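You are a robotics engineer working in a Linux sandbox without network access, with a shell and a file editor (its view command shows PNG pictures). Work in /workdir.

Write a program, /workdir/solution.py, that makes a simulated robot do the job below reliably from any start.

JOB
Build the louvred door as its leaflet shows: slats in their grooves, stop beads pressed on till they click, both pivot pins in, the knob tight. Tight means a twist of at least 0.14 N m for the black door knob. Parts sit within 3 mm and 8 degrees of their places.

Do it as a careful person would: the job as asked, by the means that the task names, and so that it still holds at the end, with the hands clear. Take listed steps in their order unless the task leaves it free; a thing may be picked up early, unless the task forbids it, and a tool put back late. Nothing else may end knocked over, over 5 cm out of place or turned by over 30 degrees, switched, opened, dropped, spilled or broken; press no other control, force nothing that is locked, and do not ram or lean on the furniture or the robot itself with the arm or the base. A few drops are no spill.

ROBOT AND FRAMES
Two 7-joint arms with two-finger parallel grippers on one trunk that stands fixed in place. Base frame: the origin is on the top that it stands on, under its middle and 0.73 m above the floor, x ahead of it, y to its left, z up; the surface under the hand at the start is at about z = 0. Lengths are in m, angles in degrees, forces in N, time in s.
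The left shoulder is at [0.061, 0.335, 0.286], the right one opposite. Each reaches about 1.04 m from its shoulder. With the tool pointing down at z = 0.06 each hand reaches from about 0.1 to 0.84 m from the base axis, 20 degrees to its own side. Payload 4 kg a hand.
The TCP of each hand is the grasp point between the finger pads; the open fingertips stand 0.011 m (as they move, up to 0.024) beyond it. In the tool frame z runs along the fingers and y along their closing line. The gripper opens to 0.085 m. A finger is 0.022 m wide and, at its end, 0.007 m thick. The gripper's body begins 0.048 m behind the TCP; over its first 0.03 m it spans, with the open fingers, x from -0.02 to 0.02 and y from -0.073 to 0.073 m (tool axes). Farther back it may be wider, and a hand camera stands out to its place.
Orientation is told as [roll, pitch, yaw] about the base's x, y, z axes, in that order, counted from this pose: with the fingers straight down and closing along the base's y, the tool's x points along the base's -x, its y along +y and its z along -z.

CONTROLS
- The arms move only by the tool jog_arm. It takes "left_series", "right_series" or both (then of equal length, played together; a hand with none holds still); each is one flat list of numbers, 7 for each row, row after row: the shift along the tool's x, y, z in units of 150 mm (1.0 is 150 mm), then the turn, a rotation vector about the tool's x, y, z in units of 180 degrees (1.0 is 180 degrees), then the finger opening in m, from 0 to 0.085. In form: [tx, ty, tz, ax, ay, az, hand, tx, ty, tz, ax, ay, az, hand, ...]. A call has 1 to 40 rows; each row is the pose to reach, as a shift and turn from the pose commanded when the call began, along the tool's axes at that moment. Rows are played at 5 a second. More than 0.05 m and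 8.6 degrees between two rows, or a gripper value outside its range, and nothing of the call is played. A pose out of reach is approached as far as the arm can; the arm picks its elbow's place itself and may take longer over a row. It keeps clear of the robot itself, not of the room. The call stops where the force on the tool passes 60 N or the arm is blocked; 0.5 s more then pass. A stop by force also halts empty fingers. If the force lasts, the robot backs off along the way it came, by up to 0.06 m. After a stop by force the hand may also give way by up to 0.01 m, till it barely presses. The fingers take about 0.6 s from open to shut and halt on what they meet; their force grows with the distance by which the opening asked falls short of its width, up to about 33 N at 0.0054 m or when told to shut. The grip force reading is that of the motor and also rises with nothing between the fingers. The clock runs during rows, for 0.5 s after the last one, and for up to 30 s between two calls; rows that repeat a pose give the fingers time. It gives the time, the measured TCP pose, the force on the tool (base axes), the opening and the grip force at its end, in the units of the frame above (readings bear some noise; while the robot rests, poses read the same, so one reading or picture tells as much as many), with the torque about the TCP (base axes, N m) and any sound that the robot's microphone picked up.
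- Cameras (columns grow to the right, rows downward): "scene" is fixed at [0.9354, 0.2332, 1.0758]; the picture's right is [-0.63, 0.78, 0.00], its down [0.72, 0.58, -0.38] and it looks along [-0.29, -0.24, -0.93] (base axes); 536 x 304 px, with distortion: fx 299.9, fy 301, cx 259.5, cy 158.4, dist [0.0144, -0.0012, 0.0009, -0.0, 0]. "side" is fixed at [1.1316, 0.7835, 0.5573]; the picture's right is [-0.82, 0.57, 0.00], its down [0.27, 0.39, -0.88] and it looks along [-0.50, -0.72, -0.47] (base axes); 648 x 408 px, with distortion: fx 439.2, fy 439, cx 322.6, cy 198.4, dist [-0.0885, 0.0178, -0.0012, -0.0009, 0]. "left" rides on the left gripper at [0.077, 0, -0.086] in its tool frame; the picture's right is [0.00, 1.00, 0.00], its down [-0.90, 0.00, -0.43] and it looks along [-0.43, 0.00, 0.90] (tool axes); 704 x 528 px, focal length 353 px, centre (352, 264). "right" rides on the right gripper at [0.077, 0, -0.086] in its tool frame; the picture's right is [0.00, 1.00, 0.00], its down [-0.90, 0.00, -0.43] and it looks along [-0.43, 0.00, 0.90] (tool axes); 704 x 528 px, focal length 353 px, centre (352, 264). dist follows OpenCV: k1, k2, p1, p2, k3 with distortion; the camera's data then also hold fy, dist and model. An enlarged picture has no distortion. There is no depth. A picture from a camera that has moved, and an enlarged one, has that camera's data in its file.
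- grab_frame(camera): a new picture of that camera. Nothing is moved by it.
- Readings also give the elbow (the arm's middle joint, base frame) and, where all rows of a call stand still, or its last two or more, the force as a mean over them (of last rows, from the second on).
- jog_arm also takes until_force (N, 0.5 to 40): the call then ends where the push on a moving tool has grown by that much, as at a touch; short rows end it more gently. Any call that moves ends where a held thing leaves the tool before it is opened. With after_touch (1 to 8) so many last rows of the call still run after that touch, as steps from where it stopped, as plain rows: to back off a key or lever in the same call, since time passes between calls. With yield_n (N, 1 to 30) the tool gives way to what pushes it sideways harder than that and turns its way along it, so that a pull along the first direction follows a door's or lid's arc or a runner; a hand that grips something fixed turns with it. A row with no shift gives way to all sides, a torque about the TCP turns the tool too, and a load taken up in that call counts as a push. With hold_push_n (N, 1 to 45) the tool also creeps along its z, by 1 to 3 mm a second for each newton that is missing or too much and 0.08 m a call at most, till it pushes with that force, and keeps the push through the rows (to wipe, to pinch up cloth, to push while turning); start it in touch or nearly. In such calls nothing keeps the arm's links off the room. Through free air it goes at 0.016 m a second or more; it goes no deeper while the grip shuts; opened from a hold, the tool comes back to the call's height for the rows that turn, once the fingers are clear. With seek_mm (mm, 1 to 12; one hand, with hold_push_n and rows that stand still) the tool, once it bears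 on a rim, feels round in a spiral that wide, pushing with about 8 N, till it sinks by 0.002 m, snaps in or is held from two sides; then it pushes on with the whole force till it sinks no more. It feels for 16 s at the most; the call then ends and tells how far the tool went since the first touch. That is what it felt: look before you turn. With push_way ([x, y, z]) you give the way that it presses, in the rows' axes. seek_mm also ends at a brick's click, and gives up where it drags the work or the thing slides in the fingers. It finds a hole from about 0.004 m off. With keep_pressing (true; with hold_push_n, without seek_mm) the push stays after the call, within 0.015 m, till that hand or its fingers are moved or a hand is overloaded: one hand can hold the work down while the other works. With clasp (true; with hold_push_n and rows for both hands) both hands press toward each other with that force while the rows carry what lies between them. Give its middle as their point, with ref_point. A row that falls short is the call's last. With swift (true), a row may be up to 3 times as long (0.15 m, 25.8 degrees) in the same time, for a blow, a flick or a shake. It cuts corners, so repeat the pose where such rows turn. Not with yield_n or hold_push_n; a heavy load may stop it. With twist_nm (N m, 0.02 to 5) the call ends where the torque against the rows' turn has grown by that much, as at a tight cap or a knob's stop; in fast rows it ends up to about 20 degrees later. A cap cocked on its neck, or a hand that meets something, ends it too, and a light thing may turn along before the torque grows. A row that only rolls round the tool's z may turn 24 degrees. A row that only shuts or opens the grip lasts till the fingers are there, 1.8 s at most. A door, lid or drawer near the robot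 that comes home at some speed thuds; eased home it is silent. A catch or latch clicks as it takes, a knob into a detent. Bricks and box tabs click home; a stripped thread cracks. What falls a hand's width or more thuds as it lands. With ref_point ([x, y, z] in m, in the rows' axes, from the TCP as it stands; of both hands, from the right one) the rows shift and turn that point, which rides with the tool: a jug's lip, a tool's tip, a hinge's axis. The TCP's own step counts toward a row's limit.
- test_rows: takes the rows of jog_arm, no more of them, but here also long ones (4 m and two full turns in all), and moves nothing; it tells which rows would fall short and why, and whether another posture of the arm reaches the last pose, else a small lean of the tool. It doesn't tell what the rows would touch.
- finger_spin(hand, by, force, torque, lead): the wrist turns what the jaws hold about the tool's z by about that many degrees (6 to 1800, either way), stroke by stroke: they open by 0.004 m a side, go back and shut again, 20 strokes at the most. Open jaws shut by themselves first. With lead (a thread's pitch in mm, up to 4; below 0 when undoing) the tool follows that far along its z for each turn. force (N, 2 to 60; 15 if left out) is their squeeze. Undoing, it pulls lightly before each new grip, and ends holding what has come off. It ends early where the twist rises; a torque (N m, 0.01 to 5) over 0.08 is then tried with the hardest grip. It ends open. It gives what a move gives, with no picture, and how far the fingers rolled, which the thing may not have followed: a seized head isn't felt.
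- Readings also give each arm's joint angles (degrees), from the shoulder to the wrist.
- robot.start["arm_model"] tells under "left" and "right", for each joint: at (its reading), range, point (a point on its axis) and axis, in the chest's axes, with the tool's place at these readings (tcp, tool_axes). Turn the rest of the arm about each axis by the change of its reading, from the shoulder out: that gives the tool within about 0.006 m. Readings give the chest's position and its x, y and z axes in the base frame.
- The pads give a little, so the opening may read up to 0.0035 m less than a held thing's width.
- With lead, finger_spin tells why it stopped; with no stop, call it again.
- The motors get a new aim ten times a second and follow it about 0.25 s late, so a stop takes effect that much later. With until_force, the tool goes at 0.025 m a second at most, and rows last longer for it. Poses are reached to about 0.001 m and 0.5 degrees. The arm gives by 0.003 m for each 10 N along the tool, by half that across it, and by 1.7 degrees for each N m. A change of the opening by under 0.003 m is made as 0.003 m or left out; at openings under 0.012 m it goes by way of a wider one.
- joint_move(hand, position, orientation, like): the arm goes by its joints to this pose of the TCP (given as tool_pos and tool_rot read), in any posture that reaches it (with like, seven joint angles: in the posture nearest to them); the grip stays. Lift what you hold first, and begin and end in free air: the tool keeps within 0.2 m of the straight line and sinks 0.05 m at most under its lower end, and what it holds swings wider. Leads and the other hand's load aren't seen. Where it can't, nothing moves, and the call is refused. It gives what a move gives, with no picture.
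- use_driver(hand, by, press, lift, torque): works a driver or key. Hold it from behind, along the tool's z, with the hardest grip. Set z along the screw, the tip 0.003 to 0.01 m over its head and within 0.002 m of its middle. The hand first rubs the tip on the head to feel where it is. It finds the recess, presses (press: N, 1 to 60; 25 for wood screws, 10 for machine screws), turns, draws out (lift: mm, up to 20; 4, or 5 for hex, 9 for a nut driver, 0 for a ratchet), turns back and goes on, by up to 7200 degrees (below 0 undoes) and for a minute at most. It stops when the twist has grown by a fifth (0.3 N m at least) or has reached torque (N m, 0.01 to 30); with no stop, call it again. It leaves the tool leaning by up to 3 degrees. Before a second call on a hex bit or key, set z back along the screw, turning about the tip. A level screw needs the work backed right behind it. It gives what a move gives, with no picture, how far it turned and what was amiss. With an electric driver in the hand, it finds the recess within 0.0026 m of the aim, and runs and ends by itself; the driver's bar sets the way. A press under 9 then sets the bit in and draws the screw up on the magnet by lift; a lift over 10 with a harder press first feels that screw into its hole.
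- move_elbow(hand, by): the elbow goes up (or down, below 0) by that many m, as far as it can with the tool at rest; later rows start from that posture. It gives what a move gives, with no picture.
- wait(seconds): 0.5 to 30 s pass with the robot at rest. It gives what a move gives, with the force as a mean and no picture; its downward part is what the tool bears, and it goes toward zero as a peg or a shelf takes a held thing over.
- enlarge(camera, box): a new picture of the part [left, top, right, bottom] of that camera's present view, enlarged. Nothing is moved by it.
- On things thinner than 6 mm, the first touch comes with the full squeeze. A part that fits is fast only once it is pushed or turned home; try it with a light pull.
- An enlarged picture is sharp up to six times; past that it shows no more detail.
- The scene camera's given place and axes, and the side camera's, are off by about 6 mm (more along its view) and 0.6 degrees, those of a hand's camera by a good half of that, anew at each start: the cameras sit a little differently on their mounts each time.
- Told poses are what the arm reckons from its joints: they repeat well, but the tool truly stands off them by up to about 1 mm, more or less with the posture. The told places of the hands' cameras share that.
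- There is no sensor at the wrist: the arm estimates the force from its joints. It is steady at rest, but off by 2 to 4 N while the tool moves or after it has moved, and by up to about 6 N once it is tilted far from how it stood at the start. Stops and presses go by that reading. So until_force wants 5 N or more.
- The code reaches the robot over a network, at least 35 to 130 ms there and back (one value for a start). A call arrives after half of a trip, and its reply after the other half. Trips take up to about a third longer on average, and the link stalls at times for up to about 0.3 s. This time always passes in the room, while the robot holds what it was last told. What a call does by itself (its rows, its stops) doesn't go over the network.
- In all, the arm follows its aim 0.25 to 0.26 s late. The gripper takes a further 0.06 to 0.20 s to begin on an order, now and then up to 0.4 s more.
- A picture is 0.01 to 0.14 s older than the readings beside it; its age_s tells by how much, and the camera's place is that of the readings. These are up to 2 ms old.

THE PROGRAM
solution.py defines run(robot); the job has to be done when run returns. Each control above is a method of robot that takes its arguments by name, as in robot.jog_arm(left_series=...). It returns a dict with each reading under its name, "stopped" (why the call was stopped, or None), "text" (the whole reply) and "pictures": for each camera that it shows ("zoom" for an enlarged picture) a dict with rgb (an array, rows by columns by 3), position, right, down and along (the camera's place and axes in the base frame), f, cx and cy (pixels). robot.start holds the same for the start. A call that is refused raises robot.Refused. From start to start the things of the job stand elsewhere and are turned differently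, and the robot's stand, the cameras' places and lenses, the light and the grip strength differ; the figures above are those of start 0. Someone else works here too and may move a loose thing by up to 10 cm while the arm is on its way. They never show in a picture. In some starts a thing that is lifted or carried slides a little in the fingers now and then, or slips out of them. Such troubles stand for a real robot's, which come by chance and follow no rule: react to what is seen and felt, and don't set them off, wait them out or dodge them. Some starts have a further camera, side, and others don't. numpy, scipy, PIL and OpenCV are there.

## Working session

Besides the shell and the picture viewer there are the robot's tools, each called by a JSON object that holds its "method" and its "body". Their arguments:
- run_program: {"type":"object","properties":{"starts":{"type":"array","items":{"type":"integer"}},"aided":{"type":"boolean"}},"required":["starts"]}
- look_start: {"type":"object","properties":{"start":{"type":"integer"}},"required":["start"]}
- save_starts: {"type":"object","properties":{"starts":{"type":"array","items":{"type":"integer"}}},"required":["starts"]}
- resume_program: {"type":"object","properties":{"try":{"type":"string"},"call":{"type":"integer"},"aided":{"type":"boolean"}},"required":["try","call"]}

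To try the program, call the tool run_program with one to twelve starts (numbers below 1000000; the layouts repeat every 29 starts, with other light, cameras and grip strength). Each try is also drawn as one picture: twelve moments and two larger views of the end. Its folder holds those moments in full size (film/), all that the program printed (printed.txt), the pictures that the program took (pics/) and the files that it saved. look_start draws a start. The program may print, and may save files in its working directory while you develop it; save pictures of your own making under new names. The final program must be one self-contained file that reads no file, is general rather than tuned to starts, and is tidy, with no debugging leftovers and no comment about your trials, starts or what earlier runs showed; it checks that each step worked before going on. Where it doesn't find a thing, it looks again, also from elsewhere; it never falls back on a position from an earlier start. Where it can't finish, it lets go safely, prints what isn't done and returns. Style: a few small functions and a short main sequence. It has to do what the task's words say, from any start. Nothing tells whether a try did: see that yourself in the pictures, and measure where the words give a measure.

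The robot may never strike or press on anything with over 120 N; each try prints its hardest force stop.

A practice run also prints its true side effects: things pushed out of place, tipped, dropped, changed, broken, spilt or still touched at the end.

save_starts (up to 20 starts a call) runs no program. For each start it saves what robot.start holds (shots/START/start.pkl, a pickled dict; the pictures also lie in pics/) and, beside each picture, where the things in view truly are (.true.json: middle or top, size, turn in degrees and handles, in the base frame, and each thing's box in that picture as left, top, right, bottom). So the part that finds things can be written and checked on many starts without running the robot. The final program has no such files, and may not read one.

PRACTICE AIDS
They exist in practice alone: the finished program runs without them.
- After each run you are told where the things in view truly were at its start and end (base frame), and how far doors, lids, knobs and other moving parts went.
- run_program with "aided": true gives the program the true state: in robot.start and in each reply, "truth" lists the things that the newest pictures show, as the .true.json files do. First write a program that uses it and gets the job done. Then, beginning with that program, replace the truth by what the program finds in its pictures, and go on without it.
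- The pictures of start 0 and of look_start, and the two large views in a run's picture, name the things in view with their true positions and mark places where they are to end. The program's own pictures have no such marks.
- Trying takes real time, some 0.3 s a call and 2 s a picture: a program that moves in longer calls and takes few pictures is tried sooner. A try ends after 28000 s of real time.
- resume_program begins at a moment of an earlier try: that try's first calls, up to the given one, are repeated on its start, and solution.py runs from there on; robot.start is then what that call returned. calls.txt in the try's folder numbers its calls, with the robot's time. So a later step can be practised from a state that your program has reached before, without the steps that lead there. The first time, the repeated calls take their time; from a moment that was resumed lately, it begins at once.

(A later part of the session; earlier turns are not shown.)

View /workdir/m.png

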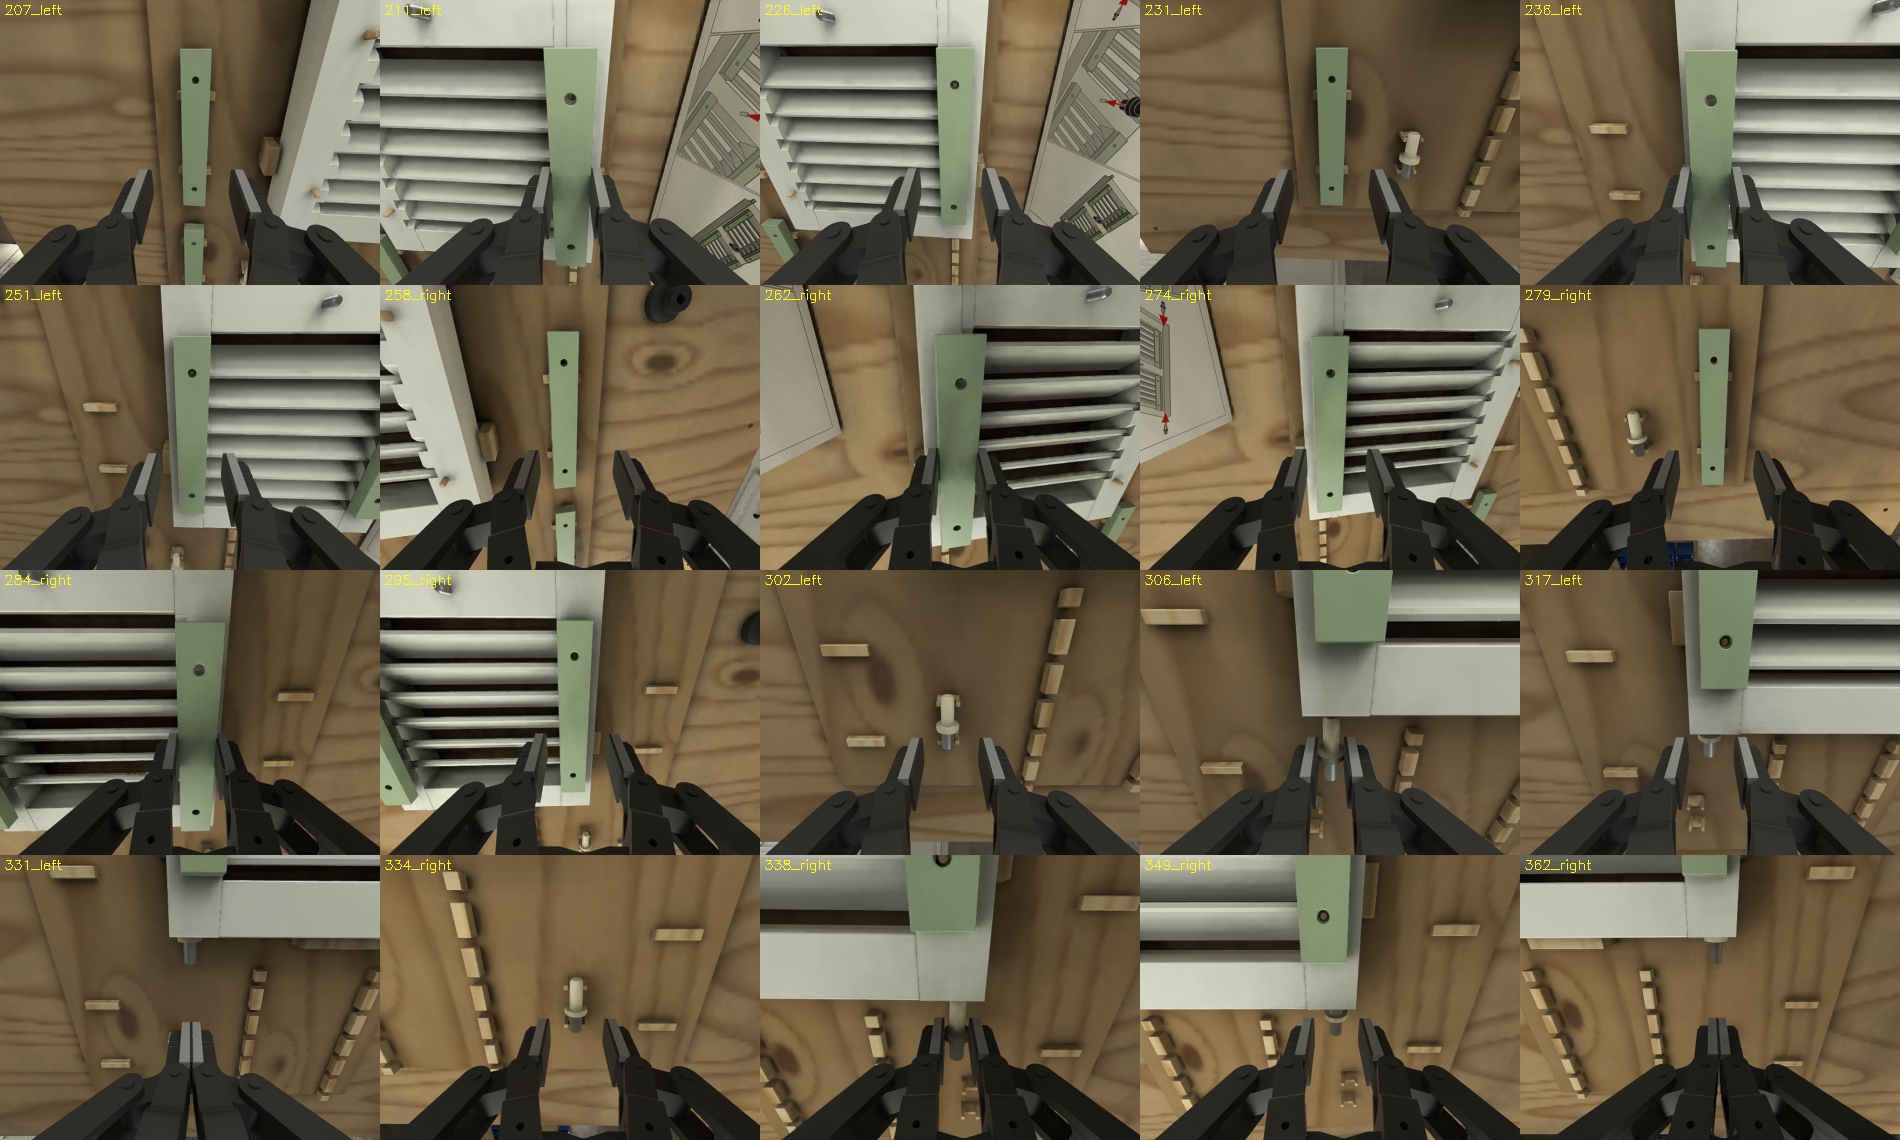

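```bash
cd /workdir; ls; ls dev runs; wc dev/*.py
```

```text
dev
m.png
m2.png
m3.png
pics
runs
shots
solution.py
start0
dev:
base.py
dv.py
fit1.py
hook.py
mont.py
p1_core.py
p2_slats.py
p3_beads.py
par1.pkl
run_a.py
run_b.py
t1.py
t2.py
vis.py

runs:
003_start0
004_start0
005_start0
006_start0
007_start0
008_start0
   51   198  3217 dev/base.py
   30   110  1727 dev/dv.py
   48   148  2320 dev/fit1.py
   27   145  1291 dev/hook.py
   11    45   634 dev/mont.py
  376  2070 16530 dev/p1_core.py
   71   451  3410 dev/p2_slats.py
   89   562  4370 dev/p3_beads.py
   18    66   629 dev/run_a.py
   12    27   284 dev/run_b.py
   15    46   798 dev/t1.py
   22    64  1158 dev/t2.py
   49   145  2902 dev/vis.py
  819  4077 39270 total
```

```bash
cd /workdir; cat dev/p1_core.py
```

```text
"""Builds the louvred door: slats, stop beads, pivot pins and knob, in the leaflet's order.

Lengths are in mm and angles in degrees. A pose is a 4 x 4 matrix. A hand's pose is that of
the point between its shut fingertips. Parts are found by fitting their outlines to pictures.
"""
from itertools import product

import cv2
import numpy as np
from numpy.linalg import inv, norm
from scipy.ndimage import map_coordinates
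from scipy.spatial.transform import Rotation

X, Y, Z = np.eye(3)


class Trouble(Exception):
    """A step did not work."""


# ---------------------------------------------------------------- poses

def shift(x=0.0, y=0.0, z=0.0):
    pose = np.eye(4)
    pose[:3, 3] = x, y, z
    return pose


def turn(axis, angle=1.0):
    pose = np.eye(4)
    pose[:3, :3] = Rotation.from_rotvec(np.multiply(axis, angle), degrees=True).as_matrix()
    return pose


def nudge(six):
    """The pose of a shift and a rotation vector."""
    return shift(*six[:3]) @ turn(six[3:6])


def as_six(pose):
    return np.r_[pose[:3, 3], Rotation.from_matrix(pose[:3, :3]).as_rotvec(degrees=True)]


def apply(pose, points):
    return np.asarray(points, float) @ pose[:3, :3].T + pose[:3, 3]


def at_height(pose, z):
    return shift(z=z - pose[2, 3]) @ pose


def down(yaw):
    """Fingers straight down; at yaw 0 they close along y with the camera on the near side."""
    return turn(Z, yaw) @ turn(Y, 180)


# ---------------------------------------------------------------- shapes, as lists of convex pieces

def box(xs, ys, zs):
    return np.array(list(product(xs, ys, zs)), float)


def lathe(*rings):
    """A round piece about z, from (radius, z) pairs."""
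    angles = np.linspace(0, 2 * np.pi, 24, endpoint=False)
    return np.array([(r * np.cos(a), r * np.sin(a), z) for r, z in rings for a in angles])


def gripper_shape(opening):
    pieces = []
    for s in (-1, 1):
        pad = opening / 2
        pieces.append(np.vstack([box((-11, 11), (s * pad, s * (pad + 8)), [0]),
                                 box((-12, 12), (s * pad, s * (pad + 14)), [-38])]))
        pieces.append(np.vstack([box((-14, 14), (s * pad, s * (pad + 31)), [-38]),
                                 box((-20, 20), (s * min(pad, 8), s * 70), [-85])]))
    return pieces


# The door's axes: origin under its middle at table height, y along the stiles.
DOOR_TOP = 60
STILE_CUTS = np.linspace(-208, 208, 9)
DOOR = ([box((s * 71, s * 103), ys, (26, DOOR_TOP))
         for s in (-1, 1) for ys in zip(STILE_CUTS, STILE_CUTS[1:])]
        + [box((-71, 71), (y - 16, y + 16), (26, DOOR_TOP)) for y in (-192, 0, 192)])
BAY_Y = 96
GROOVE_TILT, GROOVE_PITCH = 38, 23.86
SLAT = [np.vstack([box((-77, 77), (-3, 3), (-14.5, 14.5)), box((-77, 77), (-1.5, 1.5), (-16, 16))])]
BEAD = [box((-12, 12), (-78, 78), (-5.5, 5.5))]
# The pin's z runs from the face of its collar to the tip of its plug.
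PIN = [lathe((5, 0), (5, 22.5), (3.8, 24)), lathe((9, -4), (9, 0)), lathe((5, -4), (5, -21), (4, -22))]
# The knob's z runs from the face of its stem to its crown.
KNOB = [lathe((9, 0), (9, 14)), lathe((9, 14), (16, 18.5), (16, 28), (12, 32))]


# ---------------------------------------------------------------- pictures

class View:
    """A picture with its camera. `mount` corrects the told place of a hand's camera."""

    def __init__(self, picture, mount=np.eye(4), blockers=()):
        self.rgb = cv2.GaussianBlur(np.asarray(picture["rgb"], np.float32), (0, 0), 0.7)
        axes = np.array([picture[k] for k in ("right", "down", "along")], float).T
        self.told = shift(*np.multiply(picture["position"], 1000))
        self.told[:3, :3] = Rotation.from_matrix(axes).as_matrix()
        self.pose = self.told @ mount
        self.focal = np.array([picture["f"], picture.get("fy", picture["f"])])
        self.centre = np.array([picture["cx"], picture["cy"]]) - 0.5
        self.dist = np.array(picture.get("dist", np.zeros(5)), float)
        self.size = np.array(self.rgb.shape[1::-1])
        self.blockers = list(blockers)

    def project(self, points):
        """Pixels of points; NaN for those behind the camera."""
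        q = apply(inv(self.pose), points)
        xy = q[..., :2] / np.where(q[..., 2:] > 5, q[..., 2:], np.nan)
        k1, k2, _, _, k3 = self.dist
        r2 = np.minimum((xy ** 2).sum(-1, keepdims=True), 2.0)
        return xy * (1 + r2 * (k1 + r2 * (k2 + r2 * k3))) * self.focal + self.centre

    def colours(self, pixels):
        at = np.nan_to_num(np.moveaxis(pixels[..., ::-1], -1, 0), nan=-1.0)
        return np.stack([map_coordinates(self.rgb[..., c], at, order=1) for c in range(3)], -1)

    def shows(self, pixels, hidden_by=(), margin=2.0):
        """Which pixels lie in the picture, clear of the fingers and of further pieces."""
        clear = ((pixels > margin) & (pixels < self.size - 1 - margin)).all(-1)
        for piece in self.blockers + list(hidden_by):
            clear &= ~within(self.project(piece), pixels, margin)
        return clear


def hull(pixels):
    """Indices of the hull's corners, with each side's unit outward normal."""
    order = cv2.convexHull(pixels.astype(np.float32), returnPoints=False)[:, 0]
    sides = pixels[np.roll(order, -1)] - pixels[order]
    return order, sides[:, ::-1] * (1, -1) / (norm(sides, axis=1, keepdims=True) + 1e-9)


def within(corners, pixels, margin=0.0):
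    corners = corners[np.isfinite(corners[:, 0])]
    if len(corners) < 3:
        return np.zeros(pixels.shape[:-1], bool)
    order, normals = hull(corners)
    return (pixels @ normals.T - (corners[order] * normals).sum(1) < margin).all(-1)


def outline(view, shape, pose, spacing, hidden_by=()):
    """Points of a shape on its visible outline, and the outward normals in the picture."""
    corners = [view.project(apply(pose, piece)) for piece in shape]
    points, normals = [np.zeros((0, 3))], [np.zeros((0, 2))]
    for piece, pixels in zip(shape, corners):
        if np.isfinite(pixels).all():
            order, outward = hull(pixels)
            for a, b, normal in zip(order, np.roll(order, -1), outward):
                count = int(np.clip(np.ceil(norm(pixels[b] - pixels[a]) / spacing), 1, 120))
                points.append(piece[a] + np.outer((np.arange(count) + 0.5) / count, piece[b] - piece[a]))
                normals.append(np.tile(normal, (count, 1)))
    points, normals = np.vstack(points), np.vstack(normals)
    pixels = view.project(apply(pose, points))
    keep = view.shows(pixels, hidden_by, 3.0)
    for others in corners:
        keep &= ~within(others, pixels + 2 * normals)
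    return points[keep], normals[keep]


def whiteness(rgb):
    return rgb[..., 2]


def greenness(rgb):
    return 3 * (rgb[..., 1] - rgb[..., 0])


def darkness(rgb):
    return -rgb[..., 0]


def edge_offsets(view, pixels, normals, reach, tint):
    """How far along each normal the tint falls most steeply (any change of colour if tint is None)."""
    steps = np.arange(-reach - 1, reach + 1.01, 0.5)
    line = pixels[:, None] + steps[:, None] * normals[:, None]
    aside = normals[:, None, ::-1] * (1, -1)
    rgb = sum(view.colours(line + k * aside) for k in (-1, 0, 1)) / 3
    fall = tint(rgb[:, :-2]) - tint(rgb[:, 2:]) if tint else np.abs(rgb[:, :-2] - rgb[:, 2:]).max(-1)
    steps = steps[1:-1]
    middle = fall[:, 1:-1]
    peaks = (middle >= fall[:, :-2]) & (middle > fall[:, 2:]) & (middle > 3.5)
    score = peaks * np.sqrt(np.abs(middle)) * np.exp(-0.5 * (steps[1:-1] / reach) ** 2)
    best, rows = score.argmax(1) + 1, np.arange(len(pixels))
    a, b, c = (fall[rows, best + k] for k in (-1, 0, 1))
    offsets = steps[best] + 0.25 * (a - c) / np.minimum(a - 2 * b + c, -1e-6)
    return np.where(score.max(1) > 0, offsets, np.nan)


def fit(views, shape, place, spread, reaches, tint, spacing=8, hidden_by=()):
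    """Finds the numbers for which the shape at place(numbers) fits the edges in the views.

    `spread` is how large each number may be, `reaches` the search widths in pixels, round by
    round. Returns the numbers and the share of the outline that lies on an edge.
    """
    spread = np.array(spread, float)
    numbers = np.zeros(len(spread))
    for reach in reaches:
        pose, seen, total = place(numbers), [], 0
        for view in views:
            points, normals = outline(view, shape, pose, spacing, hidden_by)
            pixels = view.project(apply(pose, points))
            offsets = edge_offsets(view, pixels, normals, reach, tint) if len(points) else np.zeros(0)
            found = np.isfinite(offsets)
            seen.append((view, points[found], normals[found], ((pixels * normals).sum(1) + offsets)[found]))
            total += len(points)

        def gaps(scaled):
            pose = place(scaled * spread)
            return np.nan_to_num(np.concatenate([(view.project(apply(pose, points)) * normals).sum(1) - goal
                                                 for view, points, normals, goal in seen]))

        scaled = numbers / spread
        slopes = np.column_stack([gaps(scaled + step) - gaps(scaled - step)
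                                  for step in 0.01 * np.eye(len(spread))]) / 0.02
        gap, change, noise = gaps(scaled), np.zeros(len(spread)), max(0.4, reach / 4)
        for _ in range(15):
            weighted = slopes.T / (noise ** 2 + (gap + slopes @ change) ** 2)
            change = -np.linalg.solve(weighted @ slopes + np.eye(len(spread)), weighted @ gap + scaled)
        numbers = (scaled + change) * spread
    return numbers, (np.abs(gaps(scaled + change)) < max(1.0, reaches[-1] / 2.5)).sum() / max(total, 12)


def locate(views, shape, guess, spread, reaches, tint, **options):
    """The pose of a shape near a guess (`spread`: six numbers in its own axes), and the fit's share."""
    numbers, share = fit(views, shape, lambda six: guess @ nudge(six), spread, reaches, tint, **options)
    return guess @ nudge(numbers), share


def plan_view(view, origin, z, xs, ys):
    """The picture laid out on a level plane; rows run along x. Also tells what is in view."""
    pixels = view.project(apply(origin, box(xs, ys, [z]))).reshape(len(xs), len(ys), 2)
    return view.colours(pixels), view.shows(pixels)


# ---------------------------------------------------------------- hands

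FINGERTIP = shift(z=24.3)
LENS = shift(76.9, 0, -110.4) @ turn(Y, -25.46) @ turn(Z, 90)
WRIST, ARM_REACH = 333.8, 715
OPEN = 85


class Hand:
    """One arm with its gripper and camera. `sign` is 1 on the left and -1 on the right."""

    def __init__(self, robot, side):
        self.robot, self.side, self.sign = robot, side, 1 if side == "left" else -1
        chest = np.array(robot.start["chest axes"]).T
        joint = robot.start["arm_model"][side]["point"][1]
        self.shoulder = 1000 * (robot.start["chest position"] + chest @ joint)
        self.mount, self.bias, self.grip = np.eye(4), np.zeros(3), OPEN
        self.read(robot.start)

    def read(self, reply):
        self.reply = reply
        told = shift(*np.multiply(reply[self.side + "_tool_pos"], 1000))
        roll, pitch, yaw = reply[self.side + "_tool_rot"]
        self.told = told @ turn(Z, yaw) @ turn(Y, pitch) @ turn(X, roll) @ down(0) @ FINGERTIP
        self.opening = 1000 * reply[self.side + "_width"]
        self.force = np.array(reply[self.side + "_force"])
        return reply

    @property
    def pose(self):
        return shift(*self.bias) @ self.told

    def reaches(self, pose):
        return norm(apply(pose, -WRIST * Z) - self.shoulder) < ARM_REACH

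    def move(self, *way, step=45, **options):
        """Goes through poses. A number in the way sets the opening, None waits for a row."""
        rows, last = [], self.pose @ inv(FINGERTIP)
        base = last
        for goal in way:
            if np.ndim(goal) == 0:
                self.grip = self.grip if goal is None else goal
                rows.append((last, self.grip))
                continue
            six = as_six(inv(last) @ goal @ inv(FINGERTIP))
            count = max(1, int(np.ceil(max(norm(six[:3]) / step, norm(six[3:]) / 8))))
            rows += [(last @ nudge(six * (i + 1) / count), self.grip) for i in range(count)]
            last = rows[-1][0]
        for first in range(0, len(rows), 40):
            series = [np.r_[as_six(inv(base) @ pose) / np.repeat([150, 180], 3), grip / 1000]
                      for pose, grip in rows[first:first + 40]]
            base = rows[first:first + 40][-1][0]
            reply = self.robot.jog_arm(**{self.side + "_series": np.ravel(series).tolist()}, **options)
            if self.read(reply)["stopped"]:
                break
        return self.reply

    def go(self, *way, **options):
        """A move through free air, which has to arrive."""
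        goal = [pose for pose in way if np.ndim(pose)][-1]
        for _ in range(3):
            if self.move(*way, **options)["stopped"]:
                raise Trouble(f"the {self.side} hand was stopped: {self.reply['stopped']}")
            miss = as_six(inv(goal) @ self.pose)
            if norm(miss[:3]) < 2.5 and norm(miss[3:]) < 1.2:
                return
            way = [goal]
        raise Trouble(f"the {self.side} hand fell short of its goal")

    def look(self, points=None, zoom=2.0):
        """A picture of the hand's camera, enlarged round the given points if there are any."""
        if points is None:
            picture = self.robot.grab_frame(camera=self.side)["pictures"][self.side]
        else:
            whole = self.robot.start["pictures"][self.side]
            size = np.array(np.shape(whole["rgb"])[1::-1])
            q = apply(inv(self.pose @ LENS @ self.mount), np.atleast_2d(points))
            pixels = q[:, :2] / q[:, 2:] * whole["f"] + (whole["cx"], whole["cy"])
            half = size / zoom / 2
            middle = np.clip((pixels.min(0) + pixels.max(0)) / 2, half, size - half)
            frame = [int(v) for v in np.r_[middle - half, middle + half]]
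            picture = self.robot.enlarge(camera=self.side, box=frame)["pictures"]["zoom"]
        view = View(picture, self.mount)
        self.bias = (view.told @ inv(LENS) - self.told)[:3, 3]
        view.blockers = [apply(self.pose, piece) for piece in gripper_shape(self.opening)]
        return view


# ---------------------------------------------------------------- finding the door

def spot_door(view):
    """The best match of the white frame in a picture of the whole table: (score, pose)."""
    xs, ys = np.arange(250, 950, 4.0), np.arange(-560, 560, 4.0)
    local = box(np.arange(-124, 125, 4), np.arange(-228, 229, 4), [0])
    x, y = np.abs(local[:, :2].T)
    frame = (x < 103) & (y < 208) & ((x > 71) | (y > 176) | (y < 16))
    matches = []
    for yaw in range(-30, 31, 3):
        rgb, _ = plan_view(view, turn(Z, yaw), DOOR_TOP, xs, ys)
        scores = cv2.matchTemplate(whiteness(rgb), frame.reshape(63, -1).astype(np.float32), cv2.TM_CCOEFF_NORMED)
        i, j = np.unravel_index(scores.argmax(), scores.shape)
        matches.append((scores[i, j], turn(Z, yaw) @ shift(xs[i] + 124, ys[j] + 228)))
    return max(matches, key=lambda match: match[0])


def find_door(robot):
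    for camera in robot.start["pictures"]:
        score, door = spot_door(View(robot.grab_frame(camera=camera)["pictures"][camera]))
        if score > 0.55:
            return door
    raise Trouble("the door frame is not to be seen")


def calibrate(hand, door):
    """Views the bare frame from several sides to learn where it lies and how the camera sits."""
    s, views = hand.sign, []
    for pose in (shift(10, s * 100, 200) @ down(0),
                 shift(0, s * 130, 170) @ down(s * 90),
                 shift(0, s * 100, 170) @ down(180),
                 shift(0, s * 100, 130) @ turn(Y, -25) @ down(180),
                 shift(0, s * 110, 130) @ turn(X, -s * 35) @ down(180)):
        hand.go(at_height(door @ pose, max(hand.pose[2, 3], pose[2, 3])), door @ pose)
        views.append(hand.look())
    door, _ = locate(views, DOOR, door, (20, 20, 1, 0.1, 0.1, 4), (30, 20, 12), whiteness, spacing=20)

    def place(numbers):
        for view in views:
            view.pose = view.told @ nudge(numbers[6:])
        return door @ nudge(numbers)

    spread = (5, 5, 0.5, 0.05, 0.05, 1) + (4, 4, 6, 0.5, 0.5, 0.5)
    numbers, share = fit(views, DOOR, place, spread, (12, 6, 3, 2), whiteness, spacing=12)
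    if share < 0.5:
        raise Trouble(f"the {hand.side} camera does not see the frame clearly")
    hand.mount, hand.door = nudge(numbers[6:]), door @ nudge(numbers)
```

```bash
cd /workdir; cat dev/p2_slats.py dev/p3_beads.py dev/hook.py dev/run_a.py dev/run_b.py dev/dv.py dev/mont.py
```

```text
def sight_door(hand, view, hidden_by=()):
    """Refreshes the door's pose from a picture near the work, where the arm's errors are the same."""
    door, share = locate([view], DOOR, hand.door, (1, 1, 0.7, 0.03, 0.03, 0.15), (5, 2.5), whiteness,
                         hidden_by=hidden_by)
    log('door', as_six(inv(hand.door) @ door), share)
    if share > 0.4:
        hand.door = door


def park(hand):
    pose = hand.door @ shift(-40, hand.sign * 420, 220) @ down(180)
    hand.go(OPEN, at_height(hand.pose, max(hand.pose[2, 3], 130)), pose)


# ---------------------------------------------------------------- slats

def rack_slot(hand, k):
    return hand.door @ shift(-30, hand.sign * (256 + 30 * k), 28)


def groove(hand, k):
    """The pose of a slat that is home."""
    return hand.door @ shift(0, hand.sign * BAY_Y + (k - 2.5) * GROOVE_PITCH, 43.3) @ turn(X, -GROOVE_TILT)


def slat_grip(hand, k):
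    """The hand in the slat's axes, off the middle to clear the stud, leaning as far as reach needs."""
    for lean in range(0, 45, 3):
        grip = shift(-22, 0, 6 + lean / 8) @ turn(Y, -lean) @ down(180)
        if hand.reaches(shift(z=22) @ groove(hand, k) @ shift(z=46) @ grip):
            return grip
    raise Trouble("a groove is out of reach")


def fit_slat(hand, k):
    grip = slat_grip(hand, k)
    slat = rack_slot(hand, k)
    hand.go(at_height(hand.pose, max(hand.pose[2, 3], 105)), 20, slat @ shift(z=72) @ grip, slat @ shift(z=35) @ grip)
    view = hand.look()
    found, share = locate([view], SLAT, slat, (3, 1, 0.3, 1, 0.05, 0.5), (8, 4, 2), whiteness, spacing=4)
    log('rack', k, as_six(inv(slat) @ found), share)
    slat = found
    hand.go(slat @ grip, None, step=12)
    hand.move(0)
    held = inv(hand.pose) @ slat
    log('grip', hand.opening, as_six(inv(grip) @ inv(held)))
    ready = lambda: groove(hand, k) @ shift(1, 0, 46) @ turn(Y, -3) @ inv(held)
    hand.go(slat @ shift(z=72) @ grip, shift(z=22) @ ready(), ready())
    view = hand.look()
    sight_door(hand, view, [apply(hand.pose @ held, SLAT[0])])
    zoom = hand.look(apply(hand.pose @ held, [(77, 0, 16), (10, 0, 16)]), 2)
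    for v in (view, zoom):
        found, share = locate([v], SLAT, hand.pose @ held, (3, 0.3, 3, 0.1, 4, 0.2), (8, 4, 2), None, spacing=4)
        log('held', as_six(inv(hand.pose @ held) @ found), share)
    save(f'ready_{hand.side}{k}', dict(view=view, zoom=zoom, pose=hand.pose, held=held, door=hand.door, k=k))
    lowest = min(apply(inv(held), [(-11, 0, 0), (11, 0, 0)])[:, 2])
    last = (31.6 if k == 5 else 27.6) - lowest
    way = [groove(hand, k) @ shift(dx, 0, lift) @ turn(Y, -tilt) @ inv(held)
           for dx, lift, tilt in ((1, 37.5, 3), (-2, 36.5, 3), (-2, 31.5, 1.5), (0, last, 0))]
    hand.move(way[0], None, way[1], None, way[2], way[3], step=3, until_force=25)
    log('in', last, as_six(inv(way[3]) @ hand.pose), hand.force)
    view = hand.look()
    found, share = locate([view], SLAT, hand.pose @ held, (3, 0.3, 3, 0.1, 4, 0.2), (8, 4, 2), None, spacing=4)
    log('held', as_six(inv(hand.pose @ held) @ found), share)
    save(f'in_{hand.side}{k}', dict(view=view, pose=hand.pose, held=held, door=hand.door, k=k))
    hand.move(11, None, None)
    back = groove(hand, k) @ shift(0, 0, 55) @ inv(held)
    hand.go(back, shift(0, -25, 10) @ back)
    save(f'out_{hand.side}{k}', dict(view=hand.look(), pose=hand.pose, door=hand.door, k=k))


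# ---------------------------------------------------------------- stop beads

def leaning(hand, pose, headroom=45):
    """The pose, leant back about the door's length by as much as the arm's reach needs."""
    for lean in range(0, 45, 2):
        leant = shift(*pose[:3, 3]) @ turn(hand.door[:3, 1], -lean) @ shift(*-pose[:3, 3]) @ pose
        if hand.reaches(shift(z=headroom) @ leant):
            return leant
    raise Trouble("a place is out of reach")


def fit_bead(hand, y, x):
    s = hand.sign
    bead = hand.door @ shift(180, s * y, 24.5)
    grip = leaning(hand, bead @ shift(z=-3.5) @ down(s * 90), 65)
    log('lean', as_six(inv(down(s * 90)) @ grip))
    hand.go(at_height(hand.pose, max(hand.pose[2, 3], 110)), 50, shift(z=65) @ grip, None, None)
    view = hand.look()
    found, share = locate([view], BEAD, bead, (3, 3, 0.3, 0.05, 0.05, 1), (10, 5, 2), greenness, spacing=5)
    log('bead', as_six(inv(bead) @ found), share)
    grip = found @ inv(bead) @ grip
    hand.go(shift(z=20) @ grip, grip, None, step=20)
    hand.move(0)
    held = inv(hand.pose) @ found
    log('grip', hand.opening)
    home = lambda: hand.door @ shift(x, s * BAY_Y, 65.5)
    hand.go(shift(z=65) @ grip, home() @ shift(z=25) @ inv(held), home() @ shift(z=14) @ inv(held), None, None)
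    view = hand.look()
    sight_door(hand, view, [apply(hand.pose @ held, BEAD[0])])
    found, share = locate([view], BEAD, hand.pose @ held, (2, 3, 3, 4, 4, 0.5), (10, 5, 2), greenness, spacing=5)
    log('held', as_six(inv(hand.pose @ held) @ found), share, hand.opening)
    save(f'bead_{hand.side}{y}', dict(view=view, pose=hand.pose, held=held, door=hand.door))
    for z in (8, 6, 4, 2, 0, -2, -4, -6, -8, -10):
        r = hand.move(home() @ shift(z=z) @ inv(held), step=2, until_force=30)
        log(z, as_six(inv(home()) @ hand.pose @ held), hand.force)
        if r['stopped'] or hand.force[2] > 30: break
    hand.move(40, None)
    hand.go(shift(z=40) @ hand.pose, None, None)
    hand.look()
    press = leaning(hand, home() @ shift(z=5.5) @ down(s * 90))
    hand.go(0, None, None, shift(z=12) @ press)
    hand.move(shift(z=-15) @ press, step=2, until_force=40)
    log('press', as_six(inv(home()) @ hand.pose), hand.force)
    hand.move(shift(z=40) @ press)


# ---------------------------------------------------------------- pivot pins

def fit_pin(hand):
    s = hand.sign
    pin = hand.door @ shift(106, s * 335, 28.5) @ turn(X, s * 90)
    upright = turn(X, -s * 90)
    grip = upright @ shift(0, s * 3.5, -6) @ down(s * 90)
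    hand.go(at_height(hand.pose, max(hand.pose[2, 3], 110)), 36, at_height(pin @ grip, 110), shift(z=35) @ pin @ grip, None, None)
    view = hand.look()
    found, share = locate([view], PIN[:2], pin, (2, 0.5, 3, 0.3, 2, 0.01), (10, 5, 2), whiteness, spacing=3, hidden_by=[])
    log('pin', as_six(inv(pin) @ found), share)
    save(f'pin0_{hand.side}', dict(view=view, pose=hand.pose, pin=pin, door=hand.door))
    pin = found
    hand.go(pin @ grip, None, step=12)
    hand.move(0)
    held = inv(hand.pose) @ pin
    log('grip', hand.opening)
    home = lambda: hand.door @ shift(90.5, s * 208, 43) @ turn(X, s * 90)
    hand.go(shift(z=20) @ pin @ grip, home() @ shift(z=-32) @ inv(held), None, None)
    view = hand.look()
    sight_door(hand, view)
    found, share = locate([view], PIN[:1], hand.pose @ held, (0.5, 3, 3, 5, 3, 0.01), (10, 5, 2), whiteness, spacing=3)
    log('held', as_six(inv(hand.pose @ held) @ found), share, hand.opening)
    save(f'pin1_{hand.side}', dict(view=view, pose=hand.pose, held=held, door=hand.door))
    for z in (-24, -21, -18, -15, -12, -9):
        r = hand.move(home() @ shift(z=z) @ inv(held), step=2, until_force=30)
        log(z, as_six(inv(home()) @ hand.pose @ held), hand.force)
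        if r['stopped']: break
    hand.move(30, None)
    hand.go(shift(z=25) @ hand.pose, None, None)
    hand.look()
    push = home() @ upright @ shift(0, s * 33, -7) @ down(s * 90)
    start = shift(0, s * 22, 0) @ push
    hand.go(shift(z=25) @ start, 0, None, None, start)
    for d in (10, 7, 4, 2, 0, -2, -4, -6, -8):
        r = hand.move(shift(0, s * d, 0) @ push, step=2, until_force=40)
        log(d, as_six(inv(push) @ hand.pose), hand.force)
        if r['stopped'] or abs(hand.force[1]) > 40: break
    hand.move(start)
    hand.go(shift(z=50) @ start, None, None)
    hand.look()


import pickle, time as _time
np.set_printoptions(precision=2, suppress=True, linewidth=200)
def log(*a): print(*[round(float(v), 2) if isinstance(v, (float, np.floating)) else v for v in a])
def save(name, d):
    d = dict(d)
    for k, v in d.items():
        if isinstance(v, View):
            d[k] = dict(v.__dict__); d[k]['rgb'] = v.rgb.astype(np.float16)
    pickle.dump(d, open(name + '.pkl', 'wb'))
_move = Hand.move
def _logged(self, *way, **kw):
    r = _move(self, *way, **kw)
    extra = [l for l in r['text'].split('\n') if not l.startswith(('left_', 'right_', 'time', 'chest', 'left joints', 'right joints'))]
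    if extra or r['stopped']: print('   !', self.side, r['time'], r['stopped'], extra, self.force)
    return r
Hand.move = _logged
def keep(hands, name='state'):
    pickle.dump([(h.mount, h.door, h.bias, h.grip) for h in hands], open(name + '.pkl', 'wb'))
def restore(robot, path):
    st = pickle.load(open(path, 'rb')); s0 = pickle.load(open('/workdir/shots/0/start.pkl', 'rb'))
    robot.start.setdefault('arm_model', s0['arm_model'])
    robot.start['pictures'] = {**s0['pictures'], **robot.start.get('pictures', {})}
    hands = [Hand(robot, 'left'), Hand(robot, 'right')]
    for h, s in zip(hands, st): h.mount, h.door, h.bias, h.grip = s
    return hands


def run(robot):
    left, right = hands = Hand(robot, "left"), Hand(robot, "right")
    door = find_door(robot)
    log('coarse', as_six(door))
    left.go(door @ shift(-100, 420, 250) @ down(0))
    for hand in (right, left):
        calibrate(hand, door)
        log(hand.side, 'mount', as_six(hand.mount), 'door', as_six(hand.door), 'bias', hand.bias)
        if hand is right: park(hand)
    for hand in hands:
        for k in range(6):
            fit_slat(hand, k)
        hand.go(at_height(hand.pose, 130), hand.door @ shift(-20, hand.sign * 96, 150) @ down(180))
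        hand.look()
        park(hand)
    keep(hands)


def run(robot):
    left, right = hands = restore(robot, '/workdir/runs/007_start0/state.pkl')
    for hand in hands:
        fit_bead(hand, 125, -83)
        fit_bead(hand, 320, 83)
        park(hand)
    for hand in hands:
        fit_pin(hand)
        park(hand)
    keep(hands)
import sys,glob,pickle,json,time; sys.path.insert(0,'/workdir/dev')
import builtins
src=''.join(open(f).read() for f in sorted(glob.glob('/workdir/dev/p[0-9]_*.py')))
exec(src)
np.set_printoptions(precision=2,suppress=True,linewidth=200)
def log(*a): print(*[round(float(v), 2) if isinstance(v, (float, np.floating)) else v for v in a])
def save(*a): pass
def rd(f):
    d=pickle.load(open(f,'rb'))
    for k,v in d.items():
        if isinstance(v,dict) and 'rgb' in v:
            w=View.__new__(View); w.__dict__.update(v); w.rgb=w.rgb.astype(np.float32); d[k]=w
    return d
def pic(f):
    d=json.load(open(f[:-4]+'.json')); d['rgb']=cv2.imread(f)[:,:,::-1].copy(); return d
def draw(view,items,crop=None,s=2,spacing=6,blockers=False):
    im=cv2.resize(np.clip(view.rgb,0,255).astype(np.uint8)[:,:,::-1].copy(),None,fx=s,fy=s,interpolation=cv2.INTER_CUBIC)
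    for (shape,pose,*hid),col in zip(items,[(0,0,255),(0,255,0),(255,0,0),(0,255,255)]*9):
        p,n=outline(view,shape,pose,spacing,*hid)
        for u in view.project(apply(pose,p)): cv2.circle(im,tuple(int(round(v)) for v in (u+.5)*s-.5),1,col,-1)
    if blockers:
        for b in view.blockers:
            q=view.project(b); q=q[np.isfinite(q[:,0])]; cv2.polylines(im,[((q[hull(q)[0]]+.5)*s).astype(np.int32)],True,(255,255,0))
    if crop: im=im[int(crop[1]*s):int(crop[3]*s),int(crop[0]*s):int(crop[2]*s)]
    return im
def sheet(ims,cols,out='/workdir/m.png'):
    h=max(i.shape[0] for i in ims); w=max(i.shape[1] for i in ims)
    ims=[np.pad(i,((0,h-i.shape[0]),(0,w-i.shape[1]),(0,0))) for i in ims]
    while len(ims)%cols: ims.append(np.zeros_like(ims[0]))
    cv2.imwrite(out,np.vstack([np.hstack(ims[i:i+cols]) for i in range(0,len(ims),cols)]))
import sys, cv2, numpy as np
# usage: mont.py out cols width files...
out, cols, w = sys.argv[1], int(sys.argv[2]), int(sys.argv[3])
ims=[]
for f in sys.argv[4:]:
    i=cv2.imread(f); h=int(w*0.75)
    s=min(w/i.shape[1],h/i.shape[0]); i=cv2.resize(i,None,fx=s,fy=s,interpolation=cv2.INTER_AREA if s<1 else cv2.INTER_CUBIC)
    c=np.zeros((h,w,3),np.uint8); c[:min(h,i.shape[0]),:min(w,i.shape[1])]=i[:h,:w]
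    cv2.putText(c,f.split('/')[-1][:-4],(4,14),0,0.45,(0,255,255),1); ims.append(c)
while len(ims)%cols: ims.append(np.zeros_like(ims[0]))
cv2.imwrite(out,np.vstack([np.hstack(ims[i:i+cols]) for i in range(0,len(ims),cols)]))
```

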